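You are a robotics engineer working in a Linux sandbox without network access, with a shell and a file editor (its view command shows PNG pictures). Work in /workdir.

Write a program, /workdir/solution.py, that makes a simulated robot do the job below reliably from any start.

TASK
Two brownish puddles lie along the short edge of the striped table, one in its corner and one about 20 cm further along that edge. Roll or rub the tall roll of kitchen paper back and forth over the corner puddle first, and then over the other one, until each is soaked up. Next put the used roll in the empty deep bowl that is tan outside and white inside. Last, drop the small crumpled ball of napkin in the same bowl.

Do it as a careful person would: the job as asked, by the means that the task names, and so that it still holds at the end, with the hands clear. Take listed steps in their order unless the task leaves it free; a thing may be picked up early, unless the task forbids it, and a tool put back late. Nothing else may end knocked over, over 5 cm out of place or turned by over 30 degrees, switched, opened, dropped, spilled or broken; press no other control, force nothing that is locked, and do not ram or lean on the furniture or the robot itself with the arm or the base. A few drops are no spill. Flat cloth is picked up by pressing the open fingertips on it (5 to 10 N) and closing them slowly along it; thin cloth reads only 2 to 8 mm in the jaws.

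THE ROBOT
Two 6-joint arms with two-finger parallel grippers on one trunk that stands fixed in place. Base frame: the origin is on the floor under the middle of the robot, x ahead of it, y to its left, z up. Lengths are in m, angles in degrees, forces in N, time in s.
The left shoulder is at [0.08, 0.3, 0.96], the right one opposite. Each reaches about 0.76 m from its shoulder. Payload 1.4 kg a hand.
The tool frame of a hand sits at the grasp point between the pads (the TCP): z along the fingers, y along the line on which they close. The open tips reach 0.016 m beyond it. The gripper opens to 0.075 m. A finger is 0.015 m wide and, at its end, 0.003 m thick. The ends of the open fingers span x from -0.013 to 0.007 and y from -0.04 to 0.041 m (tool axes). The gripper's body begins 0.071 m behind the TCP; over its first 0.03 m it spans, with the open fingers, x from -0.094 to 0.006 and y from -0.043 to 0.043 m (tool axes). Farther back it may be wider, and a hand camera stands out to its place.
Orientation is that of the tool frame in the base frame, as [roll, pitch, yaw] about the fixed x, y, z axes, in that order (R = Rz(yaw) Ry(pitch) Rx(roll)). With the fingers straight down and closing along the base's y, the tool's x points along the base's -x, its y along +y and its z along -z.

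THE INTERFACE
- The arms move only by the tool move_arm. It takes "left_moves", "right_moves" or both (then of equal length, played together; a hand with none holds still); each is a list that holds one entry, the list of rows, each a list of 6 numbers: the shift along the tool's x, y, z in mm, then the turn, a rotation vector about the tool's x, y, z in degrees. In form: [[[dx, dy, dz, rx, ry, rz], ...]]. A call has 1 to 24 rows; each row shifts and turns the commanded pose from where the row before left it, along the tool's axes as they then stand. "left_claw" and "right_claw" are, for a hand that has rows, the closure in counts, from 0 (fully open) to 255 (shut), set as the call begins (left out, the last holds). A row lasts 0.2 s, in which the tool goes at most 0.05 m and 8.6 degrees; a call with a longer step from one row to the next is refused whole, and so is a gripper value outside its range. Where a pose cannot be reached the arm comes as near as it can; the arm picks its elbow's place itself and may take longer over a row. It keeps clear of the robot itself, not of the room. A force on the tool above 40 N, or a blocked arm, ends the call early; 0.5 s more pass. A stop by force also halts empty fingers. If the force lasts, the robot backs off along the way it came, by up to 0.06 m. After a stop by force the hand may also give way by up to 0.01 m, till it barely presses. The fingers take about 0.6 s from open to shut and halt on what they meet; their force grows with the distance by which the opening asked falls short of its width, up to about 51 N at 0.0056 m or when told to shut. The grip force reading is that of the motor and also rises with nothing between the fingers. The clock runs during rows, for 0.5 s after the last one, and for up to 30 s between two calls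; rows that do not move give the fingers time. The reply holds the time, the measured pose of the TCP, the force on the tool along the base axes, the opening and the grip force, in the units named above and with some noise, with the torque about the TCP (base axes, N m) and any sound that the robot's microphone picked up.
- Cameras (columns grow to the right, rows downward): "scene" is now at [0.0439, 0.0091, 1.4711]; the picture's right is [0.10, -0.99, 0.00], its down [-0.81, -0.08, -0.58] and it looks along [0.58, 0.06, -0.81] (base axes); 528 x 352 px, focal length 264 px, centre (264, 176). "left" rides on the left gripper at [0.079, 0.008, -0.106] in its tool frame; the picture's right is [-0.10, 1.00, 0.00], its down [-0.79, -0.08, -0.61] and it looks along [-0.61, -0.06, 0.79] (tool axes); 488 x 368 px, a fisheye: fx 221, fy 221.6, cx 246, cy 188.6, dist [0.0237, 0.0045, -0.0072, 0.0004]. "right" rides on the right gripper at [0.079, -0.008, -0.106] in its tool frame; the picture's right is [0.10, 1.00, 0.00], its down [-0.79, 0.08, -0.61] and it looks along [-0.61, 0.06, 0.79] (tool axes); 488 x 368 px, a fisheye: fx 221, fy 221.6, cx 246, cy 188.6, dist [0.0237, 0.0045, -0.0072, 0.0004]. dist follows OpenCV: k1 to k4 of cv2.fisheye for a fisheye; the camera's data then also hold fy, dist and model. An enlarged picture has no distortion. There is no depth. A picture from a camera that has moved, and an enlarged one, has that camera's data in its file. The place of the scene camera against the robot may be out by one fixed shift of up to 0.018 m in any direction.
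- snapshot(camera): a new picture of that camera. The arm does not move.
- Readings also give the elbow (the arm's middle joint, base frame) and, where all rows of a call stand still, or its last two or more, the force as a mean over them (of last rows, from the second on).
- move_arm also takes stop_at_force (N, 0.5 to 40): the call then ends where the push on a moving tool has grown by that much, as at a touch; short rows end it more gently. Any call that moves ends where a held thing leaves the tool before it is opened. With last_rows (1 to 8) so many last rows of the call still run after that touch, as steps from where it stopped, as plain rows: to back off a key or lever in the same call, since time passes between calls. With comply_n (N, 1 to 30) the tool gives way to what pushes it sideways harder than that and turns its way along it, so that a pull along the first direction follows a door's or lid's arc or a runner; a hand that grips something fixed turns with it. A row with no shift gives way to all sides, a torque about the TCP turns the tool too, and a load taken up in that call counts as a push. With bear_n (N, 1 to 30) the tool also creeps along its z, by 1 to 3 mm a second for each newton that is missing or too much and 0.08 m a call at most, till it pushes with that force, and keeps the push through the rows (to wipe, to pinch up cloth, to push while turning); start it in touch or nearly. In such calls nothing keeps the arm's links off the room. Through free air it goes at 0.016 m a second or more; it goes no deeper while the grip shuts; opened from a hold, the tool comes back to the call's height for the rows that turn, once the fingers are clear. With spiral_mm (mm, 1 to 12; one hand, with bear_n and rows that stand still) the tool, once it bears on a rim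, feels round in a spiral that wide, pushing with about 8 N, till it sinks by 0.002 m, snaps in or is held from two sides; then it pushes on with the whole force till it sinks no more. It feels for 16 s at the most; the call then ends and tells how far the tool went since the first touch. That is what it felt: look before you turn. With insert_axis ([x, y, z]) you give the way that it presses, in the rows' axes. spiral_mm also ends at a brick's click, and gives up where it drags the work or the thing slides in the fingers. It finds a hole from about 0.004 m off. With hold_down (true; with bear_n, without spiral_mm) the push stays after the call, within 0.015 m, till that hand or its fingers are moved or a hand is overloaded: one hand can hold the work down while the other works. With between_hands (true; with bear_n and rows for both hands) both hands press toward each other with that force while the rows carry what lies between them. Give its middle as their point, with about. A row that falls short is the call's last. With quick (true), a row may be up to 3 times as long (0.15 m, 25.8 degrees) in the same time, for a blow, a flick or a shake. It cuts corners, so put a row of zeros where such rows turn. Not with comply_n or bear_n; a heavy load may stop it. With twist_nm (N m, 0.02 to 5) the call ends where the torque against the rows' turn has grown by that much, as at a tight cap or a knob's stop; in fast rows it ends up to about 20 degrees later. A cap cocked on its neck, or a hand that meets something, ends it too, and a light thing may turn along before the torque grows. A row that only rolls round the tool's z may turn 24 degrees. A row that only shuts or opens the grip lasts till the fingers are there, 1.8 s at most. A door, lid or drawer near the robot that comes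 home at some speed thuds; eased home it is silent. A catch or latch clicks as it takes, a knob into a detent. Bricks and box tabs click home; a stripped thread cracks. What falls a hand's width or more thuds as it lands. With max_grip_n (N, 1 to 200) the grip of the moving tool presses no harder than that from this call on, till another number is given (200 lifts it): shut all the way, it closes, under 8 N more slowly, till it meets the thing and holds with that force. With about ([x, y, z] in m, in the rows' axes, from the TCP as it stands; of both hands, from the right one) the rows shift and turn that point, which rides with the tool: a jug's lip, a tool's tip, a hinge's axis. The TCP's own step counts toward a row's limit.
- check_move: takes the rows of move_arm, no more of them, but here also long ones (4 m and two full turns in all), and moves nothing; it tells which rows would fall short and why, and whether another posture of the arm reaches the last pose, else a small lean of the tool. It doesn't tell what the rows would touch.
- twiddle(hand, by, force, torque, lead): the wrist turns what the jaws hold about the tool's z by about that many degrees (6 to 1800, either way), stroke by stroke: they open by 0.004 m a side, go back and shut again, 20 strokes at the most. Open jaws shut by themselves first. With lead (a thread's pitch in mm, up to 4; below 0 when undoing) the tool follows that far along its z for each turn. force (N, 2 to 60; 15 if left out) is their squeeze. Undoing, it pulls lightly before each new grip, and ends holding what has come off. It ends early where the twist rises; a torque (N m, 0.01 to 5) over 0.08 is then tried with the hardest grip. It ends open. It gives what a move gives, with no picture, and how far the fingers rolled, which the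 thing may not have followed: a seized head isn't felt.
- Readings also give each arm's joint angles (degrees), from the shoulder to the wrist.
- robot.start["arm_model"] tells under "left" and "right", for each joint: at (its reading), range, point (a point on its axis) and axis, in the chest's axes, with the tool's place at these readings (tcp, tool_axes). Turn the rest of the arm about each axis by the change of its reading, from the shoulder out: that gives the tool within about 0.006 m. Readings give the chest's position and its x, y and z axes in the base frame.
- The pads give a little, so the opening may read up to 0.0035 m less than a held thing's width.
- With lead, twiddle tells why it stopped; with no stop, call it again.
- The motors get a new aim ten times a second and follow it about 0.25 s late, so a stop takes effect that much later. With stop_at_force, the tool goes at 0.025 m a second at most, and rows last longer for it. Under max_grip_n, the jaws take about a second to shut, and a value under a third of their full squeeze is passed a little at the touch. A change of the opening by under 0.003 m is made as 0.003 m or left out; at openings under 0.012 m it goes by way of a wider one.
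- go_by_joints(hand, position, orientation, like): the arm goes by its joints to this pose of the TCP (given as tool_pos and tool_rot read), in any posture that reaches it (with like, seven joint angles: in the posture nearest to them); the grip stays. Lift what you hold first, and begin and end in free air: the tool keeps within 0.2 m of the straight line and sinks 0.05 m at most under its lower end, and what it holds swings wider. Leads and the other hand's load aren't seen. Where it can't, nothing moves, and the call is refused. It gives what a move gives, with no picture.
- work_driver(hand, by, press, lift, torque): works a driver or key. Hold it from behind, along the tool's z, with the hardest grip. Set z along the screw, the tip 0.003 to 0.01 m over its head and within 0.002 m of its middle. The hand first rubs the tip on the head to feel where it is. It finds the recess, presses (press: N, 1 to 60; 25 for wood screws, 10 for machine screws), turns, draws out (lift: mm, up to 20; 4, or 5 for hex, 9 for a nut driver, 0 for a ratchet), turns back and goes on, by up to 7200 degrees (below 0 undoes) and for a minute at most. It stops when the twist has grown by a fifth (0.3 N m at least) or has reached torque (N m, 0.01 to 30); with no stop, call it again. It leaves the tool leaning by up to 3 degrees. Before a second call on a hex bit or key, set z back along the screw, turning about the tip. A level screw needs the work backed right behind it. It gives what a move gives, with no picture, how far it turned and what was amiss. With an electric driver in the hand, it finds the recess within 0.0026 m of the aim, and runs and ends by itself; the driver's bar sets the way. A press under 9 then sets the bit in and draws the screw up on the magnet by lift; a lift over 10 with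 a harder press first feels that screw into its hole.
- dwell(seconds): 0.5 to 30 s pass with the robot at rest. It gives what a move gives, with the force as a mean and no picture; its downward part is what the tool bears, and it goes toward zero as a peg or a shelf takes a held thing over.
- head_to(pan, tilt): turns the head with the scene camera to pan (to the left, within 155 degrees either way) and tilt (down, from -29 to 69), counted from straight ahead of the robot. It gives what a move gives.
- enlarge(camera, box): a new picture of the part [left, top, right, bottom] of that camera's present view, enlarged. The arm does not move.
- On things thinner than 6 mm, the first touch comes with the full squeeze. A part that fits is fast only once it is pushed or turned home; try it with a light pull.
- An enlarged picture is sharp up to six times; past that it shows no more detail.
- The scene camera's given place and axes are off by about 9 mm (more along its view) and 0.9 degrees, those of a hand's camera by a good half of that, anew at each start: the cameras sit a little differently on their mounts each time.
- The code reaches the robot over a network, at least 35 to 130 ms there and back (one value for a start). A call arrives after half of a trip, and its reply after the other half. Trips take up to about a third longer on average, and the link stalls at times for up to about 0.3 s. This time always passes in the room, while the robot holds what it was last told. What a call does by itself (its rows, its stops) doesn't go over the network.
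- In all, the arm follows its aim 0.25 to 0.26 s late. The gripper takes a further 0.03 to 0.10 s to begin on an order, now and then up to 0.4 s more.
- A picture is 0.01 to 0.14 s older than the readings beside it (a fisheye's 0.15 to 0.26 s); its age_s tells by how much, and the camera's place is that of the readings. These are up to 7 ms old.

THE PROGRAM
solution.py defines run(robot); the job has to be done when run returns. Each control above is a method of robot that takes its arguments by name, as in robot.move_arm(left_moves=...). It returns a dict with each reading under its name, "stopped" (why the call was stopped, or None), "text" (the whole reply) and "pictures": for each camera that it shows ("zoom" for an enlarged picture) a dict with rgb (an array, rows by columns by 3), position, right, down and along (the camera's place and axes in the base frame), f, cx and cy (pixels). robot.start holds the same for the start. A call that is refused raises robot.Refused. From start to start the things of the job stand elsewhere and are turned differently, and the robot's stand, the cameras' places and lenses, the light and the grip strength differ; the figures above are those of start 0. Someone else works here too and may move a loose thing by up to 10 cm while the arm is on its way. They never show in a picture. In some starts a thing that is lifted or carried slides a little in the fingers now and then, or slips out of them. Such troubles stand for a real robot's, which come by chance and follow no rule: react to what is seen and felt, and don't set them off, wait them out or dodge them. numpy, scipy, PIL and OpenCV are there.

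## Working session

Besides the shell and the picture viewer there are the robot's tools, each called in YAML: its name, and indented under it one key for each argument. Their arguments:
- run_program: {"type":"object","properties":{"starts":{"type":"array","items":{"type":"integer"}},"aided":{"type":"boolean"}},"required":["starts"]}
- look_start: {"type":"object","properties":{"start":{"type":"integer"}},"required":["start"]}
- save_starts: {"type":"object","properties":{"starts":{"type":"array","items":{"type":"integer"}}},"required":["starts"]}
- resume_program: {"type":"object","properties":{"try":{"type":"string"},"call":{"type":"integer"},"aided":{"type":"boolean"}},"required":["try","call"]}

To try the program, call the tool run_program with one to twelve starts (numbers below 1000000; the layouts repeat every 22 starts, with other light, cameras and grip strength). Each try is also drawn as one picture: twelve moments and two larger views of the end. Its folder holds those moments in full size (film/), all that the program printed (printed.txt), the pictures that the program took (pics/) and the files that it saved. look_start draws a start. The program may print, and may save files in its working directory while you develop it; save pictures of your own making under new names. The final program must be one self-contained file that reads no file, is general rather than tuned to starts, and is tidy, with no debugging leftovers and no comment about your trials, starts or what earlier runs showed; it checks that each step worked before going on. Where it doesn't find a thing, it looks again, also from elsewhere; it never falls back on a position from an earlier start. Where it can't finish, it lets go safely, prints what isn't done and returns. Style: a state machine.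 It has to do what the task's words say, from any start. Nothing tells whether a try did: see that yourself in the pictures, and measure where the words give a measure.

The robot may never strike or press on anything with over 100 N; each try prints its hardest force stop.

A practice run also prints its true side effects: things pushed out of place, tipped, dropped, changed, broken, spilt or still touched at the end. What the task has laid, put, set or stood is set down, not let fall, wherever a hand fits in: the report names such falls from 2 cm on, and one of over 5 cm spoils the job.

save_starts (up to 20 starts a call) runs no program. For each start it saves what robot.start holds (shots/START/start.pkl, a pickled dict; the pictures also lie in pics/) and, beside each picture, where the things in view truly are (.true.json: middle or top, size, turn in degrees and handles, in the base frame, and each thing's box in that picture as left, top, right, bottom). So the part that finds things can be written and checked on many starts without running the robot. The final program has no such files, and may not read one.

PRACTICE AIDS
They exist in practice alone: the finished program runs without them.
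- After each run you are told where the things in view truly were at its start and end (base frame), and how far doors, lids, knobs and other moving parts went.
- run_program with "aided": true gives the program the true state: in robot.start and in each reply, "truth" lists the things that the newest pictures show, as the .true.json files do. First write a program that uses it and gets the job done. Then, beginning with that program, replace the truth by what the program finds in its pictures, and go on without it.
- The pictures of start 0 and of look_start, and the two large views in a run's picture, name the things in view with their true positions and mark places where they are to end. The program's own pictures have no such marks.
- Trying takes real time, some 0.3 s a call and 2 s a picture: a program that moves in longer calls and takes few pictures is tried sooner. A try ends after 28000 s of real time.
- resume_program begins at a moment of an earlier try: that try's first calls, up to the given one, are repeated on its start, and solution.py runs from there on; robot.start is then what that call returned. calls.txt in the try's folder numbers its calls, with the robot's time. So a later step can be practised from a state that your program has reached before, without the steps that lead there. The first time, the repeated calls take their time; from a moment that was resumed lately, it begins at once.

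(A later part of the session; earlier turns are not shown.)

```bash
cd /workdir && cat src/hands.py
```

```text
# A shallow grip on the roll's end stays short of its flap. A deep one needs the flap to point away from the hand.
GRIP_PITCH, SHALLOW, DEEP, DEEPEST, FLAP_AWAY = 28, 0.017, 0.032, 0.042, 18
PARKED = np.array([0.33, 0.42, 1.08]), tool_frame(25, 50)
# The clear part of the table, counted from the corner puddle, and the height of what stands around it.
CLEAR_LOW, CLEAR_HIGH, CLUTTER_HEIGHT = np.array([-0.09, -0.485]), np.array([0.43, 0.07]), 0.11


def bowl_distance(points, bowl):
    """How far points lie from the bowl's wall."""
    local = np.stack([np.linalg.norm(points[..., :2] - bowl[:2], axis=-1) - BOWL_FOOT_RADIUS,
                      points[..., 2] - TABLE_Z], -1)
    wall = np.array([BOWL_RADIUS - BOWL_FOOT_RADIUS, BOWL_HEIGHT])
    return np.linalg.norm(local - np.clip(local @ wall / (wall @ wall), 0, 1)[..., None] * wall, axis=-1)


def room_in_bowl(points, bowl):
    """How far points lie inside the bowl's wall, or inside a funnel over its rim."""
    radius = np.interp(points[..., 2] - TABLE_Z, [0, BOWL_HEIGHT, 1], [BOWL_FOOT_RADIUS, BOWL_RADIUS, 1])
    return radius - 0.003 - np.linalg.norm(points[..., :2] - bowl[:2], axis=-1)


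def roll_frame(yaw, lean=0.0):
    """Axes of a roll whose top leans back, against yaw."""
    return turn([0, 0, yaw]) @ turn([0, -lean, 0])


def best_of(plans):
    """Of plans that each begin with their merit, the rest of the best one."""
    return max(plans, key=lambda plan: plan[0])[1:]


class Handling:
    """The left arm's moves among the things on the table."""

    def __init__(self, robot):
        self.arm = Arm(robot, "left")
        self.bowl = self.napkin = self.puddles = None
        self.roll = None  # the roll while it is out of the hand
        self.hold = None  # the roll while it is held, in the tool frame
        self.roll_sighting = None  # the scene camera's last view of the roll, with the roll as it fits that
        self.deep_misses = 0

    @property
    def held(self):
        return self.hold.carried_to(self.arm.position, self.arm.axes)

    @property
    def hold_pitch(self):
        """The hand's pitch at which the held roll hangs upright."""
        return np.degrees(np.arctan2(-self.hold.axis[2], -self.hold.axis[0]))

    @property
    def hold_depth(self):
        """How far the fingers reach over the held roll's end."""
        return self.hold.end @ self.hold.axis + 0.008

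    @property
    def work_depth(self):
        return DEEP if self.deep_misses < 3 else SHALLOW

    def suits_work(self, roll, axes, slack=38):
        """Whether a hand with these axes stands rightly to the roll and its flap for the grip to work with."""
        pitch = np.degrees(np.arctan2(-roll.axis @ axes[:, 2], -roll.axis @ axes[:, 0]))
        return abs(pitch - GRIP_PITCH) < 9 and (self.work_depth == SHALLOW
                                                or abs(roll.flap_bearing(axes) - FLAP_AWAY) < slack)

    @property
    def firm(self):
        """Whether the roll sits at the right angle and deep enough in the fingers to work with."""
        return (self.suits_work(self.hold, np.eye(3), 45)
                and 0.68 * self.work_depth < self.hold_depth < self.work_depth + 0.014)

    def in_bowl(self, roll):
        return np.linalg.norm(flat(roll.centre - self.bowl)) < BOWL_RADIUS

    def carry_pose(self, place, height, frame):
        """The pose that brings the held roll's foot over place, its lowest point at this height above the table."""
        axis = self.hold.axis
        left = unit(np.array([0.0, 1.0, 0.0]) - axis * axis[1])
        axes = frame @ np.array([np.cross(left, axis), left, axis])
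        position = place - axes @ (self.hold.centre - axis * HALF_ROLL)
        return position + UP * (height - self.hold.carried_to(position, axes).lowest), axes

    def upright_over(self, place, height, aside=0.0):
        return self.carry_pose(place, height, roll_frame(self.arm.heading(place) + aside))

    def clearance(self, position, axes, ignore=()):
        """The least room between the hand, with the roll if it holds it, and the things around."""
        middles, radii = self.arm.hull(position, axes)
        room = [middles[:, 2] - radii - TABLE_Z + 0.012]
        if self.hold and "roll" not in ignore:
            roll = self.hold.carried_to(position, axes)
            middles = np.vstack([middles, roll.along(0.085, 7), roll.flap_edge])
            radii = np.r_[radii, [ROLL_RADIUS + 0.003] * 7, [0.002] * 7]
        if self.roll and "roll" not in ignore:
            room.append(self.roll.distance(middles) - radii)
        if self.bowl is not None:
            room.append(bowl_distance(middles, self.bowl) - radii)
        if self.napkin is not None and "napkin" not in ignore:
            room.append(np.linalg.norm(middles - self.napkin, axis=1) - radii - NAPKIN_RADIUS)
        if self.puddles is not None:
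            x, y, z = (middles - self.puddles[0]).T
            room.append(np.maximum(np.minimum(CLEAR_HIGH[0] - x, y - CLEAR_LOW[1]), z - CLUTTER_HEIGHT) + 0.02 - radii)
        return np.concatenate(room).min()

    def path_room(self, poses):
        """The least room on the straight way through these poses; below 0 also where the arm doesn't reach."""
        room = 1.0
        for (a, a_axes), (b, b_axes) in zip(poses[:-1], poses[1:]):
            swing = turn_of(a_axes.T @ b_axes)
            for share in np.linspace(0, 1, 2 + int(np.linalg.norm(b - a) / 0.02 + np.linalg.norm(swing) / 8))[1:]:
                pose = a + share * (b - a), a_axes @ turn(share * swing)
                room = min(room, self.clearance(*pose), 0.04 + 10 * self.arm.spare(*pose))
                if self.hold:
                    room = min(room, self.hold.carried_to(*pose).lowest)
        return room

    def travel(self, position, axes, step=0.025):
        """Goes to a pose by the plainest way that keeps clear of things."""
        arm = self.arm
        start, goal = arm.aim, arm.within_reach(position, axes)

        def drawn(pose, back, up):
            return arm.within_reach(pose[0] - back * level_way(arm.heading(pose[0])) + up * UP, pose[1])

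        ways = [[goal]]
        for back, up in ((0, 0.04), (0.05, 0.02), (0.04, 0.08), (0.12, 0.05), (0.08, 0.15), (0.16, 0.15)):
            ways += [[drawn(goal, back, up), goal], [drawn(start, back, up), goal],
                     [drawn(start, back, up), drawn(goal, back, up), goal]]
        wanted = min(0.04, self.path_room([start, start]), self.path_room([goal, goal])) - 0.004
        rooms = []
        for way in ways:
            rooms.append(self.path_room([start] + way))
            if rooms[-1] >= wanted:
                break
        if max(rooms) < max(wanted - 0.005, 0.01): print('  tight way', round(max(rooms), 3), round(wanted, 3))  # DEBUG
        arm.follow(ways[int(np.argmax(rooms))], step=step)

    def rise(self, height, way=UP):
        arm = self.arm
        arm.move(*arm.within_reach(arm.position + height * way, arm.axes), step=0.012)

    def sink(self, depth, up=UP, step=0.004):
        """Moves the hand against up by depth; returns True as soon as it bears on something."""
        arm, stalled = self.arm, 0
        goal = arm.position @ up - depth
        while arm.position @ up > goal + 0.0015:
            before = arm.position
            arm.shift(-step * up)
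            stalled = stalled + 1 if (before - arm.position) @ up < 0.45 * step else 0
            if stalled == 2:
                return True
        return False

    def close_on(self, least_gap, most_gap):
        """Shuts the fingers; whether they hold something of this width, which is watched from then on."""
        self.arm.grip(255)
        holds = least_gap < self.arm.gap < most_gap
        self.arm.least_gap = least_gap if holds else -1.0
        return holds

    def open_hand(self):
        self.hold, self.arm.least_gap = None, -1.0
        self.arm.grip(0)

    def look_from_above(self, place, back, height, pitch):
        yaw = self.arm.heading(place)
        self.travel(place - back * level_way(yaw) + height * UP, tool_frame(yaw, pitch), step=0.03)
        return self.arm.look()

    def calibrate_wrist(self):
        """Finds the wrist's offsets from the bowl's rim, which is level and of known height.

        Returns the rim's middle as the hand's camera sees it, or None."""
        arm, sightings = self.arm, []
        local = self.look_from_above(self.bowl, 0.18, 0.29, 55).seen_from(arm.position, arm.axes)
        for bend in range(-9, 10, 3):
            position, axes = arm.bent(*arm.reading, bend, 0)
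            view = local.carried_to(position, axes)
            foot, _ = find_bowl(view, self.bowl[:2] - 0.08, self.bowl[:2] + 0.08)
            rim, axis, fit = fit_rim(view, foot, depth=0.012, tilt=3)
            sightings.append((fit, (rim - position) @ axes, axis @ axes, fit))
        rim, axis, fit = best_of(sightings)
        print('  rim fits', np.round([s[0] for s in sightings], 2)); keep('hbowl', local.carried_to(arm.position, arm.axes), self)  # DEBUG
        if fit < 0.3:
            return None

        def misses(offsets):
            arm.calibrate(*offsets)
            return np.r_[(arm.position[2] + arm.axes[2] @ rim - RIM_Z) / 0.002, np.degrees(arm.axes[:2] @ axis) / 1.5]

        arm.calibrate(*least_squares(misses, [0.0, 0.0]).x)
        return arm.position + arm.axes @ rim

    def plan_grip(self):
        """The best shallow grip on an end of the roll, or None.

        Returns the roll with its axis toward that end, the hand's pose, and its offset before it closes in."""
        lying, plans = self.roll.axis[2] < 0.3, []
        grips = [(pitch, 0) for pitch in range(-14, 61 if lying else GRIP_PITCH + 1, 2)]
        grips += [(pitch, 180) for pitch in range(20, 61, 4) if lying]
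        for axis in [self.roll.axis, -self.roll.axis][:1 + lying]:
            roll = Roll(self.roll.centre, axis, self.roll.flap)
            ahead = level_way(self.arm.heading(roll.end)) - UP * (1 - axis[2])
            ahead = unit(ahead - axis * (axis @ ahead))
            for aside, (pitch, spin), past in product(range(-60, 61, 12), grips, (0.002, -0.004)):
                frame = np.column_stack([ahead, np.cross(axis, ahead), axis]) @ turn([0, 0, aside])
                lift = (0.007 - past * np.sin(np.radians(pitch))) / np.cos(np.radians(pitch)) - SHALLOW
                point, axes = roll.end + frame @ [past, 0, lift], frame @ tool_frame(0, pitch, spin)
                hover = frame @ ([-0.06, 0, 0] if lying else [0, 0, 0.04])
                spare = min(self.arm.spare(point + share * hover, axes) for share in (0, 0.75))
                if spare < -0.01:
                    continue
                room = min(self.clearance(point + share * hover, axes, ["roll"]) for share in (0, 1))
                merit = 8000 * (min(spare, 0.002) + min(room, 0.015)) + 2000 * past - abs(pitch - GRIP_PITCH) - 0.3 * spin
                if not lying:
                    merit += (30 * self.suits_work(roll, axes, 20) - 0.3 * abs(aside)
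                              - 0.5 * abs(wrap(roll.flap_bearing(axes) - FLAP_AWAY)))
                if room > 0.003:
                    plans.append((merit, roll, point, axes, hover))
        return best_of(plans) if plans else None

    def grasp_roll(self, roll, point, axes, hover):
        """Brings the open fingers over the roll's end under the hand camera's eye and shuts them."""
        arm, standing, sightings = self.arm, roll.axis[2] == 1, [self.roll_sighting]
        print('  plan', roll.axis, axes[:, 2], 'pitch', round(np.degrees(np.arctan2(-roll.axis @ axes[:, 2], -roll.axis @ axes[:, 0]))), 'spare', round(arm.spare(point, axes), 3))  # DEBUG
        self.travel(point + 1.3 * hover - 0.05 * axes[:, 2], axes)
        for back in (0.05, 0.0):
            arm.settle(*arm.within_reach(point + hover - back * axes[:, 2], axes))
            view = arm.look()
            keep('near', view, self, roll, roll.end, 0.004, 1 if standing else 4)  # DEBUG
            seen, fit = fit_roll(view, roll, roll.end, 0.004, 1 if standing else 4)
            print('  near', seen.end, np.degrees(seen.axis - roll.axis), round(fit, 2))  # DEBUG
            if fit < 0.18:
                return False
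            swing = np.eye(3) if standing else turn(np.degrees(np.cross(roll.axis, seen.axis)))
            point, axes, hover = seen.end + swing @ (point - roll.end), swing @ axes, swing @ hover
            roll = Roll(seen.end - swing @ roll.axis * HALF_ROLL, swing @ roll.axis)
            sightings.append((view, seen))
        if standing:
            self.roll = roll = Roll(roll.centre, UP, find_flap(sightings))
            print('  flap err', tflap(self, roll), 'bearing', round(roll.flap_bearing(axes)))  # DEBUG
        up, deep = unit(hover), standing and self.suits_work(roll, axes)
        arm.shift(point + 0.65 * hover - arm.position, step=0.008)
        arm.trim(point + 0.65 * hover)
        self.sink(0.32 * hover @ up, up)
        arm.trim(point + up * ((arm.position - point) @ up))
        point = point - deep * (self.work_depth - SHALLOW) * up
        self.sink((arm.position - point) @ up, up)
        print('  sunk', deep, ((arm.position - point) * 1000).round(1)); tr(arm)  # DEBUG
        if (arm.position - point) @ up > 0.008 or not self.close_on(0.035, 0.056 if deep else 0.07):
            self.deep_misses += deep
            self.open_hand()
            self.rise(1.25 + 0.4 * deep, hover)
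            return False
        self.hold, self.roll = roll.seen_from(arm.position, arm.axes), None
        print('  hold', (self.hold.centre*1000).round(1), arm.gap)  # DEBUG
        return True

    def check_hold(self):
        """Sees with the hand's camera whether the roll has slid in the fingers; True if it sits firmly."""
        view = self.arm.look()
        keep('hold', view, self)  # DEBUG
        slide = rim_shift(view.seen_from(self.arm.position, self.arm.axes), self.hold, DEEPEST - self.hold_depth)
        self.hold.centre = self.hold.centre + slide * self.hold.axis
        print('  check hold', round(slide * 1000), 'pitch', round(self.hold_pitch), 'depth', round(1000 * self.hold.end @ self.hold.axis + 8), self.firm, 'err', ((self.held.centre - ttrue(self, 'kitchen roll')) * 1000).round())  # DEBUG
        return self.firm

    def lift_roll(self, height=0.06):
        self.rise(height - self.held.lowest)

    def touch_down(self, place, aside=0.0):
        """From above a place, brings the held roll upright onto the table."""
        self.arm.move(*self.upright_over(place, 0.024, aside), step=0.01)
        return self.sink(0.05)

    def plan_turn(self, place):
        """How far to turn the hand aside when it stands the roll at a place, so that the flap points away."""
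        def merit(aside):
            pose = self.upright_over(place, 0.02, aside)
            short = min(self.arm.spare(*pose) - 0.012, self.clearance(*pose) - 0.025, 0)
            return 5000 * short - 0.1 * abs(aside) - abs(wrap(self.hold.flap_bearing(np.eye(3)) + aside - FLAP_AWAY))

        return max(range(-60, 61, 5), key=merit)

    def let_roll_go(self):
        self.arm.shift(0.004 * UP)
        self.roll = self.held
        self.open_hand()
        self.rise(0.07)

    def plan_laying(self):
        """The pose that lays the held roll, level as it is, crosswise and near."""
        arm, roll, plans = self.arm, self.held, []
        for x, y, yaw in grid(np.arange(0.03, 0.2, 0.03), np.arange(-0.24, 0.0, 0.04), np.arange(-90, 91, 10)):
            swing = turn([0, 0, yaw])
            end = flat(self.puddles[0]) + [x, y, roll.end[2]]
            pose = end + swing @ (arm.position - roll.end), swing @ arm.axes
            ends = self.hold.carried_to(*pose).along(HALF_ROLL, 2)
            inside = np.min(np.minimum((ends - self.puddles[0])[:, 0] - 0.02, -(ends - self.puddles[0])[:, 1]))
            room = min(inside + 0.02, self.clearance(*pose), arm.spare(*pose) + 0.015, 0.02)
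            plans.append((10 * room - np.linalg.norm((ends - arm.base)[:, :2], axis=1).max(), *pose))
        return best_of(plans)

    def rub(self, tracks):
        """Rubs the roll's foot back and forth across the fingers, on tracks given by middle and half length."""
        arm, first = self.arm, self.off_bowl(tracks[0][0])
        self.travel(*self.upright_over(first, 0.05))
        if not self.check_hold():
            return False
        touched = self.touch_down(first)
        if touched:
            frame, height = roll_frame(arm.heading(first)), self.hold.carried_to(*arm.aim).lowest
            print('  touched', round(self.held.lowest, 4), round(height, 4))  # DEBUG
            for middle, half in tracks:
                ends = [middle + frame[:, 1] * half * side for side in (0, 1, -1, 1, -1, 0)]
                arm.follow([self.carry_pose(self.off_bowl(end), height, frame) for end in ends], step=0.012)
        self.lift_roll()
        return touched

    def off_bowl(self, place):
        """The place, moved out to where an upright roll stays clear of the bowl."""
        way = flat(place - self.bowl)
        return place + unit(way) * max(0.0, BOWL_RADIUS + ROLL_RADIUS + 0.012 - np.linalg.norm(way))

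    def plan_pinch(self, ball):
        """The room that the arm has to spare when it takes the ball, and its best pose for that."""
        plans, ignore = [], ["napkin", "roll"] if self.hold else ["napkin"]
        for aside, pitch in grid([0, -15, 15, -30, 30, -45, 45, -60], np.arange(42, 71, 4)):
            yaw = self.arm.heading(ball) + aside
            point, axes = flat(ball) - 0.005 * level_way(yaw) + UP * (TABLE_Z + 0.022), tool_frame(yaw, pitch)
            poses = [(point + rise * UP, axes) for rise in (0.004, 0.04)]
            margin = min(min(self.arm.spare(*pose), self.clearance(*pose, ignore) - 0.006) for pose in poses)
            plans.append((min(margin, 0.012) + 2e-5 * (pitch - 0.5 * abs(aside)), margin, point, axes))
        return best_of(plans)

    def rake_pose(self, ball, pull, gap, aside, least_lean):
        """The pose that sets the roll's foot behind the ball, as upright as the reach allows.

        Where the arm is too short, the foot comes to lie on the ball. Also returns how far beside its line."""
        for lean in range(least_lean, 52, 3):
            frame = roll_frame(self.arm.heading(ball) + aside, lean)
            axis = frame[:, 2]
            normal = unit(pull - UP * (pull @ axis) / axis[2])
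            on_axis = ball - normal * (ROLL_RADIUS + NAPKIN_RADIUS + gap)
            foot = on_axis + axis * (TABLE_Z + 0.011 + ROLL_RADIUS * np.hypot(*axis[:2]) - on_axis[2]) / axis[2]
            wanted, axes = self.carry_pose(foot, 0.011, frame)
            if self.arm.spare(wanted + 0.03 * UP, axes) > 0.004:
                break
        position, axes = self.arm.within_reach(wanted, axes)
        body = Roll(self.hold.centre, self.hold.axis)
        while body.carried_to(position, axes).distance(ball) < NAPKIN_RADIUS - 0.004:
            position = position + 0.002 * UP
        return position, axes, abs(np.cross(position - wanted, pull)[2])

    def plan_rake(self):
        """The poses of the best short pull on the ball that keeps clear of the bowl, and where it leaves the ball."""
        def worth(place):
            apart = np.linalg.norm(flat(place - self.bowl))
            return 0.5 * min(self.plan_pinch(place)[0], 0.014) + 0.2 * min(apart, 0.2) + 0.8 * min(apart, 0.17)

        ball, plans, now = self.napkin, [], worth(self.napkin)
        for veer, length in grid([0, 15, 30, 45, 60, 80], [0.035, 0.06]):
            pull = level_way(self.arm.heading(ball) + 180 - veer)
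            after = ball + pull * length
            gain = worth(after) - now
            for aside, lean in ((0, 0), (-15, 0), (-30, 0), (-45, 0), (-30, 24), (-50, 24), (-50, 36)):
                *poses, beside = zip(*(self.rake_pose(ball + pull * length * share, pull, 0.014 * (share == 0), aside, lean)
                                       for share in np.linspace(0, 1, 4)))
                poses = list(zip(*poses))
                room = min(self.clearance(*pose, ["napkin"]) for pose in poses)
                perch = self.hold.carried_to(*poses[0]).lowest
                merit = 0.5 * min(room, 0.04) + gain - perch - 2 * beside[0] + 2e-5 * (aside - veer - 2 * lean) - 0.01 * length
                if room > 0.009 and beside[0] < 0.012:
                    plans.append((merit, poses, after, (veer, length, aside, lean, room, perch, beside[0], gain)))
        if plans: print('  rake', np.round(best_of(plans)[2], 3))  # DEBUG
        return best_of(plans)[:2] if plans else None

    def rake(self, poses, after):
        """Draws the ball nearer with the roll's foot."""
        arm, (position, axes), planned = self.arm, poses[0], self.hold.centre
        self.travel(position + 0.06 * UP, axes)
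        if not self.check_hold():
            return
        poses = [(point + frame @ (planned - self.hold.centre), frame) for point, frame in poses]
        position = poses[0][0]
        arm.settle(position + 0.03 * UP, axes)
        arm.shift(-0.02 * UP, step=0.008)
        arm.trim(position)
        for (old, old_axes), (new, new_axes) in zip(poses[:-1], poses[1:]):
            arm.move(arm.aim[0] + new - old, new_axes @ old_axes.T @ arm.aim[1], step=0.006, angle=3)
            arm.trim(new, 0.003)
        self.napkin = after
        self.lift_roll(0.07)

    def stow_pose(self, height):
        """The pose in which the held roll, its foot at this height, and the hand have most room at the bowl."""
        plans, offsets = [], np.vstack([np.zeros(3), ring([0.008, 0.016, 0.024], 12)])
        for lean in range(0, 46, 3):
            position, axes = self.carry_pose(self.bowl, height, roll_frame(self.arm.heading(self.bowl), lean))
            points, (middles, radii) = self.hold.carried_to(position, axes).points(0), self.arm.hull(position, axes)
            rooms = np.minimum(room_in_bowl(points + offsets[:, None], self.bowl).min(1),
                               (bowl_distance(middles + offsets[:, None], self.bowl) - radii).min(1))
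            for offset, room in zip(offsets, rooms):
                short = min(self.arm.spare(position + offset + 0.015 * UP, axes) - 0.006, 0)
                merit = min(room, 0.03) + 5 * short - 1e-4 * lean - 0.2 * np.linalg.norm(offset)
                plans.append((merit, position + offset, axes, (lean, *(1000 * offset[:2]), 1000 * room, 1000 * short)))
        if height < 0.01: print('  stow', np.round(best_of(plans)[2]))  # DEBUG
        return best_of(plans)[:2]

    def lower_into_bowl(self, most):
        """Lowers the roll till it bears; where that is higher than most, draws it out again and returns False."""
        arm = self.arm
        poses = [self.stow_pose(height) for height in (0.15, 0.11, 0.07, 0.005)]
        poses[-1:] = [(poses[-1][0] + rise * UP, poses[-1][1]) for rise in (0.04, 0.024)]
        for pose in poses:
            arm.glide(*pose)
            print('     off', ((self.held.along(HALF_ROLL, 2) - self.hold.carried_to(*pose).along(HALF_ROLL, 2)) * 1000).round().ravel())  # DEBUG
        rests = self.sink(0.045) and self.held.lowest < most
        print('  in bowl', rests, round(self.held.lowest, 3), 'err', ((self.held.centre - ttrue(self, 'kitchen roll')) * 1000).round())  # DEBUG
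        if not rests:
            arm.follow(poses[2::-1], step=0.008)
        return rests

    def draw_out_of_bowl(self):
        self.arm.shift(0.015 * UP, step=0.008)
        for height in (0.04, 0.08, 0.12, 0.17):
            self.arm.glide(*self.stow_pose(height))

    def pinch_napkin(self):
        """From above the ball, lowers the fingers round it and shuts them."""
        arm = self.arm
        _, point, axes = self.plan_pinch(self.napkin)
        LOGMOVES.append(point)  # DEBUG
        arm.settle(*arm.within_reach(point + 0.04 * UP, axes))
        arm.shift(-0.018 * UP, step=0.008)
        if self.sink(arm.position[2] - point[2]):
            point = flat(point) + UP * arm.position[2]
        arm.trim(point, 0.002)
        LOGMOVES.clear(); tr(arm, 'crumpled napkin')  # DEBUG
        pinched = self.close_on(0.006, 0.06)
        if pinched:
            self.napkin = None
        else:
            self.open_hand()
        self.rise(0.08)
        return pinched

    def drop_pose(self):
        """The pose from which the ball falls into the freest part of the bowl."""
        plans = []
        for spot in self.bowl + ring([0.03, 0.045, 0.06], 18):
            shaft = spot + np.outer([0.09, 0.13, 0.17], UP)
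            free = min(self.roll.distance(shaft).min(), room_in_bowl(shaft[1], self.bowl))
            for height, pitch in grid([0.16, 0.19, 0.23], np.arange(0, 51, 10)):
                point, axes = spot + height * UP, tool_frame(self.arm.heading(spot), pitch)
                room, spare = self.clearance(point, axes), self.arm.spare(point, axes)
                merit = 10 * min(spare, 0.004) + 2 * min(room, 0.012) + 0.3 * min(room, 0.03) + free - 0.1 * height
                plans.append((merit, point, axes, (free, room, spare, pitch)))
        print('  drop plan', np.round(best_of(plans)[2], 3))  # DEBUG
        return best_of(plans)[:2]
```

```bash
cd /workdir && sed -n 1,270p src/job.py
```

```text
WORK_LOW, WORK_HIGH = np.array([0.32, -0.4]), np.array([0.92, 0.44])
BALL_LOW, BALL_HIGH = np.array([-0.075, -0.375]), np.array([0.35, 0.04])  # counted from the corner puddle
HEAD_POSES = ((8, 48), (0, 54), (16, 42))


def block(low, high, top):
    return grid([low[0], high[0]], [low[1], high[1]], [TABLE_Z, TABLE_Z + top])


def about(point, reach, top=0.0):
    return block(point[:2] - reach, point[:2] + reach, top)


def box_about(view, points):
    """The part of a picture, of the picture's own shape, that holds these points."""
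    size = np.array(view.rgb.shape[1::-1], float)
    pixels = np.clip(view.project(points), 0, size)
    part = size * np.clip((np.ptp(pixels, axis=0) / size).max(), 1 / 6, 1)
    corner = np.clip((pixels.min(0) + pixels.max(0) - part) / 2, 0, size - part)
    return [int(round(value)) for value in (*corner, *(corner + part))]


def in_sight(view, centres, solids):
    """At which of these places a view would show the whole ball."""
    return mean_at(view, 1 - covered(view, solids), centres, 1.2 * NAPKIN_RADIUS * STAR) > 0.95


def tracks_over(spots):
    """A few short tracks that together pass over these spots."""
    tracks = []
    while len(spots) > 8 and len(tracks) < 5:
        sample = spots[::1 + len(spots) // 300]
        crowds = np.linalg.norm(sample[:, None] - spots, axis=-1) < 0.022
        crowd = crowds[np.argmax(crowds.sum(1))]
        tracks.append((spots[crowd].mean(0), 0.016))
        spots = spots[~crowd]
    return tracks


class Eyes:
    """Enlarged pictures of places on the table."""

    def __init__(self, robot, arm):
        self.robot, self.arm = robot, arm
        self.turns, self.whole = 0, None
        self.correction = np.zeros(3), np.eye(3)

    def turn_head(self):
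        pan, tilt = HEAD_POSES[self.turns % len(HEAD_POSES)]
        self.turns += 1
        self.robot.head_to(pan=pan, tilt=tilt)
        self.whole = View(self.robot.snapshot(camera="scene")["pictures"]["scene"])

    def scene(self, points):
        box = box_about(self.whole.carried_to(*self.correction), points)
        return View(self.robot.enlarge(camera="scene", box=box)["pictures"]["zoom"]).carried_to(*self.correction)

    def align(self, seen, true, depth_errors):
        """Puts the scene camera's place and axes right, from where it showed some points and where they are."""
        origin = self.whole.carried_to(*self.correction).origin
        sight = unit(seen - origin)
        frames = np.stack([*across(sight), sight], -1)
        errors = np.array([[0.003, 0.003, error] for error in depth_errors])

        def misses(x):
            off = origin + x[:3] + (seen - origin) @ turn(x[3:]).T - true
            return np.r_[(np.einsum("ni,nij->nj", off, frames) / errors).ravel(), x[:3] / 0.012, x[3:] / 0.8]

        x = least_squares(misses, np.zeros(6)).x
        print('  shift', x[:3] * 1000, x[3:], misses(x)[:6].round(1), 'cal', round(self.arm.bend, 1), round(self.arm.twist, 1))  # DEBUG
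        position, axes = self.correction
        self.correction = origin + x[:3] + turn(x[3:]) @ (position - origin), turn(x[3:]) @ axes

    def hand(self, whole, points):
        reply = self.robot.enlarge(camera=self.arm.side, box=box_about(whole, points))
        return self.arm.view_of(reply["pictures"]["zoom"])


class State(Enum):
    """The job's states; each is handled by the method of its name."""

    START = "start"
    SURVEY = "survey"
    CALIBRATE = "calibrate_cameras"
    TAKE_ROLL = "take_roll"
    LAY_ROLL = "lay_roll"
    REGRIP = "regrip"
    RUB = "rub_puddle"
    CHECK_PUDDLE = "check_puddle"
    RAKE = "rake_napkin"
    STOW_ROLL = "stow_roll"
    FETCH_ROLL = "fetch_roll"
    TAKE_NAPKIN = "take_napkin"
    DROP_NAPKIN = "drop_napkin"
    DONE = "done"


MOST_VISITS = {State.SURVEY: 36, State.TAKE_ROLL: 24, State.REGRIP: 16, State.RUB: 20, State.CHECK_PUDDLE: 14,
               State.RAKE: 20, State.STOW_ROLL: 10, State.FETCH_ROLL: 2, State.TAKE_NAPKIN: 12}
MOST_TROUBLES = 8
STRAY_SPOTS = (0, 25, 250, 250, 250)  # wet square millimetres that count as dry, pass by pass
SIDE_ON = -40  # the hand's turn at which the scene camera sees the held roll from the side


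class Job(Handling):
    """The state machine."""

    def __init__(self, robot):
        super().__init__(robot)
        self.eyes = Eyes(robot, self.arm)
        self.visits, self.troubles, self.calibrated = Counter(), 0, False
        self.rubbed, self.dry = 0, [False, False]
        self.passes, self.tracks = 0, []  # of the puddle in hand: checked passes, and where it is still wet
        self.stow_tries = self.pinch_tries = 0
        self.misses = []  # places where the ball seemed to lie and did not
        self.bowl_before = None  # the bowl's place and a picture of it, from before the ball is taken
        self.napkin_near = self.roll_stowed = self.napkin_dropped = False

    def run(self):
        state = State.START
        while state is not State.DONE:
            self.visits[state] += 1
            if self.visits[state] > MOST_VISITS.get(state, 7):
                break
            print(state.name, round(self.arm.reply['time_s']))  # DEBUG
            try:
                state = getattr(self, state.value)()
            except (Blocked, Lost, self.arm.robot.Refused) as trouble:
                print('TROUBLE', repr(trouble), self.arm.position, self.arm.reply['text'][:150].replace('\n', ' '))  # DEBUG
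                state = self.recover(trouble)
        self.finish()

    def next_step(self):
        """The state that takes up the first thing not yet done."""
        if self.roll_stowed:
            return State.DONE if self.napkin_dropped else State.TAKE_NAPKIN
        if not self.hold:
            return State.SURVEY
        if not self.firm:
            return State.REGRIP
        if self.rubbed < 2:
            return State.RUB
        return State.STOW_ROLL if self.napkin_near else State.RAKE

    def recover(self, trouble):
        """Frees the hand upward after a move that ended early or a thing that slipped away."""
        try:
            self.arm.resume()
            if isinstance(trouble, Lost) or not self.hold:
                self.open_hand()
            self.rise(np.clip(TABLE_Z + 0.3 - self.arm.position[2], 0, 0.08))
        except (Blocked, Lost, self.arm.robot.Refused) as again:
            print('TROUBLE again', repr(again))  # DEBUG
            self.hold = self.hold if self.arm.gap > self.arm.least_gap else None
        self.troubles += 1
        return self.next_step() if self.troubles < MOST_TROUBLES else State.DONE

    def finish(self):
        """Sets down what is still held, draws the hand clear and tells what isn't done."""
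        try:
            if self.hold:
                self.regrip()
            self.open_hand()
            self.travel(*PARKED)
        except (Blocked, Lost, self.arm.robot.Refused):
            print("The hand could not be drawn clear.")
        steps = {"the corner puddle is not soaked up": self.dry[0],
                 "the second puddle is not soaked up": self.dry[1],
                 "the roll is not in the bowl": self.roll_stowed,
                 "the napkin is not in the bowl": self.napkin_dropped}
        for step, done in steps.items():
            if not done:
                print("Not done:", step)

    def solids(self):
        """The bowl and the roll, to tell what they hide."""
        roll = self.held if self.hold else self.roll
        return [bowl_solid(self.bowl)] + ([roll.points()] if roll else [])

    def see_roll(self, guess):
        """The roll that stands or lies near a guess, as the scene camera sees it closely, or None."""
        view, standing = self.eyes.scene(guess.points(0.032)), guess.axis[2] == 1
        roll, fit = fit_roll(view, guess, guess.centre, 0.015, 0.7 if standing else 6)
        self.roll_sighting = view, roll
        centre = view.at_height(roll.centre, TABLE_Z + (HALF_ROLL if standing else ROLL_RADIUS))
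        print('  see roll', centre, roll.axis, round(fit, 2), 'err', terr(self, 'kitchen roll', centre)); keep('roll', view, self, guess, guess.centre, 0.015, 0.7 if standing else 6)  # DEBUG
        if not standing:
            return Roll(centre, unit(flat(roll.axis))) if fit > 0.3 else None
        return Roll(centre, UP, find_flap([self.roll_sighting])) if fit > 0.2 else None

    def see_hold(self):
        """Sees from the side whether the roll has swung in the fingers, and then how deep it sits."""
        arm, held = self.arm, self.held
        view = self.eyes.scene(held.points(0.04))
        roll, fit = fit_roll(view, held, arm.position, 0.005, 8)
        axis = unit(np.cross(np.cross(roll.axis, roll.centre - view.origin), arm.axes[:, 1])) @ arm.axes
        swing = np.degrees(np.arcsin(np.cross(self.hold.axis, axis * np.sign(axis @ self.hold.axis))[1]))
        print('  see hold', round(swing, 1), round(fit, 2)); keep('side', view, self, held, arm.position, 0.005, 8)  # DEBUG
        if fit > 0.15 and abs(swing) > 6.5:
            self.hold = self.hold.carried_to(np.zeros(3), turn([0, swing, 0]))
        return self.check_hold()

    def see_bowl(self):
        """Finds the bowl anew, past the hand and what it holds; returns how far it has moved, or None."""
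        view = self.eyes.scene(about(self.bowl, 0.21, BOWL_HEIGHT))
        solids = self.arm.solids() + self.solids()[1:]
        foot, fit = find_bowl(view, self.bowl[:2] - 0.13, self.bowl[:2] + 0.13, solids)
        bowl = fit_rim(view, foot, solids)[0] - BOWL_HEIGHT * UP
        print('  see bowl', bowl, round(fit, 2), 'err', terr(self, 'enamel bowl', bowl)); keep('bowl', view, self)  # DEBUG
        if fit < 0.55:
            return None
        moved, self.bowl = np.linalg.norm(bowl - self.bowl), bowl
        return moved

    def see_roll_in_bowl(self):
        view = self.eyes.scene(about(self.bowl, 0.14, ROLL_LENGTH))
        roll, fit = find_roll_in_bowl(view, self.bowl)
        self.roll_sighting = view, roll
        print('  roll in bowl', roll.centre, roll.axis, round(fit, 2), 'err', terr(self, 'kitchen roll', roll.centre)); keep('stowed', view, self)  # DEBUG
        return roll if fit > 1.0 else None

    def see_roll_on_table(self, view):
        """The roll that stands, or else lies, on the table, or None."""
        guess, fit = find_standing_roll(view, WORK_LOW, WORK_HIGH)
        print('  standing', guess.centre, round(fit, 2))  # DEBUG
        roll = self.see_roll(guess) if fit > 0.7 else None
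        if roll or self.puddles is None:
            return roll
        view = self.eyes.scene(block(*self.clear_part(), 0.07))
        guess, fit = find_lying_roll(view, *self.clear_part(), [bowl_solid(self.bowl)])
        print('  lying', guess.centre, guess.axis, round(fit, 2), 'err', terr(self, 'kitchen roll', guess.centre)); keep('lying', view, self)  # DEBUG
        return self.see_roll(guess) if fit > 0.6 else None

    def clear_part(self):
        return self.puddles[0][:2] + CLEAR_LOW + 0.015, self.puddles[0][:2] + CLEAR_HIGH - 0.015

    def napkin_places(self, step):
        """Where the ball may lie: on the clear part of the table, but not where a close look has missed it."""
        corner = self.puddles[0][:2]
        centres = places(corner + BALL_LOW, corner + BALL_HIGH, step, [TABLE_Z + 0.02])
        for place, reach in [(self.bowl, BOWL_FOOT_RADIUS + NAPKIN_RADIUS)] + [(miss, 0.03) for miss in self.misses]:
            centres = centres[np.linalg.norm((centres - place)[:, :2], axis=1) > reach]
        return centres

    def spot_napkin(self, view, enlarge, solids):
        """The ball's place, first picked in a wide view and then borne out in an enlarged one, or None."""
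        centres = self.napkin_places(0.005)
        centres = centres[view.shows(view.project(centres), 6)]
        for _ in range(2):
            if len(centres) < 100:
                break
            guess, fit = find_napkin(view, centres, solids)
            print('  napkin?', guess, round(fit, 2), 'err', terr(self, 'crumpled napkin', guess)); keep('nap', view, self, solids, centres)  # DEBUG
            if fit < 0.3:
                break
            close = enlarge(about(guess, 0.1))
            ball, fit = find_napkin(close, guess + grid(*[np.arange(-0.03, 0.031, 0.002)] * 2, [0]), solids)
            print('  napkin!', ball, round(fit, 2), 'err', terr(self, 'crumpled napkin', ball)); keep('napz', close, self, solids, guess)  # DEBUG
            if fit > 0.55:
                return ball
            centres = centres[np.linalg.norm(centres - guess, axis=1) > 0.04]
        return None

    def napkin_by_hand(self):
        view = self.arm.look()
        return self.spot_napkin(view, lambda points: self.eyes.hand(view, points), self.solids())

    def stand_aside(self):
```

```bash
cd /workdir && sed -n 271,530p src/job.py
```

```text
        """Takes the arm out of the scene camera's way, a held roll staying over the table."""
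        self.travel(*(self.upright_over(self.puddles[0], 0.05, SIDE_ON) if self.hold else PARKED))

    def plan_lookout(self, centres, weights):
        """The hand's pose from which its camera best shows these weighted places, and which of them it shows."""
        arm, plans = self.arm, []
        spots = places(*self.clear_part(), 0.05, [TABLE_Z + 0.26])
        for spot, (aside, pitch) in product(spots, grid([-40, -20, 0, 20, 40], [44, 58])):
            axes = tool_frame(arm.heading(spot) + aside, pitch)
            if arm.spare(spot, axes) < 0.005 or self.clearance(spot, axes) < 0.04:
                continue
            view = arm.camera.carried_to(spot, axes)
            roll = self.hold.carried_to(spot, axes) if self.hold else self.roll
            shown = in_sight(view, centres, [bowl_solid(self.bowl), roll.points(0.015),
                                             spot + finger_outline()[0] @ axes.T])
            plans.append((weights @ (shown / np.linalg.norm(centres - view.origin, axis=1) ** 2), (spot, axes), shown))
        return best_of(plans)

    def locate_napkin(self, lookouts=3):
        """Looks for the ball with the scene camera, then with the hand's from some lookouts; True if it is found."""
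        last, self.napkin = self.napkin, None
        self.see_bowl()
        view, solids = self.eyes.scene(block(*self.clear_part(), 0.05)), self.solids() + self.arm.solids()
        self.napkin = self.spot_napkin(view, self.eyes.scene, solids)
        centres = self.napkin_places(0.02)
        weights = np.where(in_sight(view, centres, self.solids()), 1.0, 30.0)
        if last is not None:
            weights[np.linalg.norm(centres - last, axis=1) < 0.04] += 100
        for _ in range(lookouts):
            if self.napkin is not None:
                break
            pose, shown = self.plan_lookout(centres, weights)
            print('  lookout', pose[0], pose[1][:, 2], shown.sum(), (weights > 1).sum(), (shown & (weights > 1)).sum())  # DEBUG
            self.travel(*pose)
            self.napkin = self.napkin_by_hand()
            weights[shown] *= 0.02
        return self.napkin is not None

    def start(self):
        arm = self.arm
        arm.find_camera()
        self.eyes.turn_head()
        arm.move(flat(arm.position) + UP * (TABLE_Z + 0.19), tool_frame(0, 55))
        return State.SURVEY

    def survey(self):
        """From a parked arm, finds the bowl, the roll, the puddles and, if it shows, the napkin."""
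        self.travel(*PARKED, step=0.035)
        view = self.eyes.scene(block(WORK_LOW, WORK_HIGH, ROLL_LENGTH))
        bowl, fit = find_bowl(view, WORK_LOW, WORK_HIGH)
        print('  bowl', bowl, round(fit, 2), 'err', terr(self, 'enamel bowl', fit_rim(view, bowl)[0], True)); keep('survey', view, self)  # DEBUG
        if fit < 0.55:
            return self.look_again()
        self.bowl = fit_rim(view, bowl)[0] - BOWL_HEIGHT * UP
        last = self.roll
        roll = self.see_roll_in_bowl() if last and self.in_bowl(last) else None
        roll = roll or self.see_roll_on_table(view) or self.see_roll_in_bowl()
        if roll is None:
            return self.look_again()
        self.roll_stowed = self.in_bowl(roll) and self.rubbed == 2 and self.napkin_near
        unmoved = last and np.linalg.norm(last.centre - roll.centre) < (0.06 if self.roll_stowed else 0.025)
        self.roll = Roll(roll.centre, roll.axis, last.flap) if unmoved and last.flap.any() else roll
        if self.puddles is None:
            puddles, fit = find_puddles(view, WORK_LOW - 0.06, WORK_HIGH, self.solids())
            print('  puddles', puddles, round(fit, 2), 'rel', [((p - ttrue(self, 'enamel bowl'))[:2] * 1000).round() for p in puddles])  # DEBUG
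            if fit < 0.4:
                return self.look_again()
            self.puddles = puddles
        if not self.calibrated:
            return State.CALIBRATE
        if self.roll_stowed:
            return self.next_step()
        ball = self.spot_napkin(view, self.eyes.scene, self.solids())
        self.napkin = self.napkin if ball is None else ball
        return State.TAKE_ROLL

    def look_again(self):
        self.eyes.turn_head()
        return State.SURVEY

    def rim_in_scene(self):
        view = self.eyes.scene(about(self.bowl, 0.14, BOWL_HEIGHT))
        return fit_rim(view, self.bowl, depth=0.015)[0]

    def calibrate_cameras(self):
        """Finds the offsets of the wrist and the scene camera, from what both cameras see of bowl and puddle."""
        corner, before = self.puddles[0], self.rim_in_scene()
        view = self.eyes.scene(about(corner, 0.11))
        in_scene, _ = wet_spots(view, corner, self.solids())
        keep('spud', view, self, corner)  # DEBUG
        rim = self.calibrate_wrist()
        if rim is None:
            return State.SURVEY
        print('  study bowl', rim, 'err', terr(self, 'enamel bowl', rim), 'cal', round(self.arm.bend, 1), round(self.arm.twist, 1))  # DEBUG
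        corner = corner + flat(rim) - flat(self.bowl)
        view = self.look_from_above(corner, 0.05, 0.24, 60)
        by_hand, _ = wet_spots(view, corner, ())
        keep('hpud', view, self, corner)  # DEBUG
        print('  puddle', len(in_scene), len(by_hand), 'rel', ((by_hand.mean(0) - ttrue(self, 'enamel bowl'))[:2] * 1000).round())  # DEBUG
        self.travel(*PARKED, step=0.035)
        after = self.rim_in_scene()
        if min(len(in_scene), len(by_hand)) > 1500 and np.linalg.norm(after - before) < 0.012:
            self.eyes.align(np.array([(before + after) / 2, in_scene.mean(0)]), np.array([rim, by_hand.mean(0)]), [0.005, 0.03])
            self.calibrated, self.puddles = True, None
        return State.SURVEY

    def take_roll(self):
        roll, plan = self.roll, self.plan_grip()
        if plan is None:
            return self.look_again()
        if not self.grasp_roll(*plan):
            return State.SURVEY
        if self.in_bowl(roll):
            self.draw_out_of_bowl()
        else:
            self.lift_roll(0.05)
        if abs(self.hold_pitch) > 42:
            return State.LAY_ROLL
        return self.next_step() if roll.axis[2] == 1 else State.REGRIP

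    def lay_roll(self):
        """Lays a fallen roll, which could only be taken the wrong way round, where it can be taken rightly."""
        self.travel(*self.plan_laying(), step=0.015)
        self.sink(0.08)
        self.let_roll_go()
        return State.SURVEY

    def free_place(self):
        """A dry place well inside the table where the roll can stand and be taken again at its best pitch."""
        corner, plans = self.puddles[0], []
        for place in corner + grid(np.arange(0.06, 0.17, 0.01), np.arange(-0.16, -0.02, 0.01), [0]):
            pose = place + UP * (ROLL_LENGTH + 0.03), tool_frame(self.arm.heading(place), GRIP_PITCH)
            room = [min(np.linalg.norm(place - puddle) for puddle in self.puddles) - 0.085, self.arm.spare(*pose),
                    np.linalg.norm(place - self.bowl) - 0.18, corner[1] - place[1] - 0.03]
            if self.napkin is not None:
                room.append(np.linalg.norm(flat(place - self.napkin)) - 0.08)
            plans.append((min(room), place))
        return best_of(plans)[0]

    def regrip(self):
        """Stands the roll on the table within easy reach, to take it anew."""
        place = self.free_place()
        self.travel(*self.upright_over(place, 0.05, SIDE_ON))
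        self.see_hold()
        aside = self.plan_turn(place)
        print('  turn', aside, round(self.hold.flap_bearing(np.eye(3))))  # DEBUG
        self.travel(*self.upright_over(place, 0.05, aside))
        if not self.touch_down(place, aside):
            return State.REGRIP
        self.let_roll_go()
        return State.SURVEY

    def rub_puddle(self):
        puddle = self.puddles[self.rubbed]
        ahead = 0.027 * level_way(self.arm.heading(puddle))
        whole = [(puddle, 0.028), (puddle + ahead, 0.022), (puddle - ahead, 0.022)]
        return State.CHECK_PUDDLE if self.rub(self.tracks or whole) else self.next_step()

    def check_puddle(self):
        """Looks at the rubbed place, with the roll held where neither it nor the arm hides that."""
        puddle = self.puddles[self.rubbed]
        self.see_bowl()
        for place in (self.puddles[1 - self.rubbed], self.puddles[0] + [0.15, 0.02, 0]):
            self.travel(*self.upright_over(self.off_bowl(place), 0.06))
            view = self.eyes.scene(about(puddle, 0.11))
            spots, seen = wet_spots(view, puddle, self.solids() + self.arm.solids())
            print('  wet', len(spots), round(seen, 2), [((t[0]-puddle)[:2]*1000).round() for t in tracks_over(spots)]); keep('wet', view, self, puddle)  # DEBUG
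            if seen > 0.9:
                break
        self.passes, self.tracks = self.passes + 1, tracks_over(spots)
        self.dry[self.rubbed] = len(spots) <= STRAY_SPOTS[self.passes - 1]
        if self.dry[self.rubbed] or self.passes == len(STRAY_SPOTS):
            self.rubbed, self.passes, self.tracks = self.rubbed + 1, 0, []
        return self.next_step()

    def rake_napkin(self):
        """While the roll is at hand, draws the ball to where the fingers can take it."""
        self.stand_aside()
        if not self.see_hold():
            return State.REGRIP
        plan = self.locate_napkin() and self.plan_pinch(self.napkin)[0] < 0.008 and self.plan_rake()
        if plan:
            self.rake(*plan)
        self.napkin_near = not plan
        return self.next_step()

    def stow_roll(self):
        """Sets the roll down in the bowl."""
        self.travel(*self.stow_pose(0.17))
        moved = self.see_bowl()
        if moved is None:
            self.stand_aside()
            self.see_bowl()
        if moved is None or moved > 0.015 or not self.check_hold():
            return self.next_step()
        self.stow_tries += 1
        if not self.lower_into_bowl(0.022 if self.stow_tries == 1 else 0.045):
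            return State.REGRIP
        self.let_roll_go()
        return State.SURVEY

    def fetch_roll(self):
        """Goes back for the roll, to rake a ball that has come to lie out of reach."""
        self.napkin_near = self.roll_stowed = False
        self.stow_tries = self.pinch_tries = 0
        return State.SURVEY

    def take_napkin(self):
        self.stand_aside()
        self.bowl_before = self.bowl, self.eyes.scene(about(self.bowl, 0.12, BOWL_HEIGHT))
        if not self.locate_napkin():
            self.misses = []
            self.eyes.turn_head()
            return State.TAKE_NAPKIN
        for _ in range(3):
            margin, point, axes = self.plan_pinch(self.napkin)
            print('  pinch', round(margin, 3), point, axes[:, 2])  # DEBUG
            if margin < (-0.012 if self.pinch_tries < 2 else 0):
                return State.FETCH_ROLL
            self.travel(point + 0.085 * UP, axes)
            ball = self.napkin_by_hand()
            if ball is None:
                self.misses.append(self.napkin)
                return State.TAKE_NAPKIN
            moved, self.napkin = np.linalg.norm(ball - self.napkin), ball
            if moved < 0.025:
                break
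        self.pinch_tries += 1
        return State.DROP_NAPKIN if self.pinch_napkin() else State.TAKE_NAPKIN

    def drop_napkin(self):
        """Lets the ball fall into the bowl beside the roll, and makes sure that it lies there."""
        for _ in range(3):
            pose = self.drop_pose()
            self.travel(*pose)
            self.arm.trim(pose[0], 0.003)
            if (self.see_bowl() or 0) < 0.02:
                break
        print('  drop', self.arm.position - self.bowl); tr(self.arm, 'crumpled napkin')  # DEBUG
        self.open_hand()
        self.rise(0.04)
        self.travel(*PARKED)
        bowl, before = self.bowl_before
        after = self.eyes.scene(about(bowl, 0.12, BOWL_HEIGHT))
        print('  changed', change_in_bowl(before, after, bowl), 'nap at', ttrue(self, 'crumpled napkin', True) - self.bowl); keep('before', before, self); keep('after', after, self)  # DEBUG
        shows = np.linalg.norm(bowl - self.bowl) < 0.015 and change_in_bowl(before, after, bowl) > 0.5
        self.napkin_dropped = shows or not self.locate_napkin(1)
        return self.next_step()


def run(robot):
    Job(robot).run()
```

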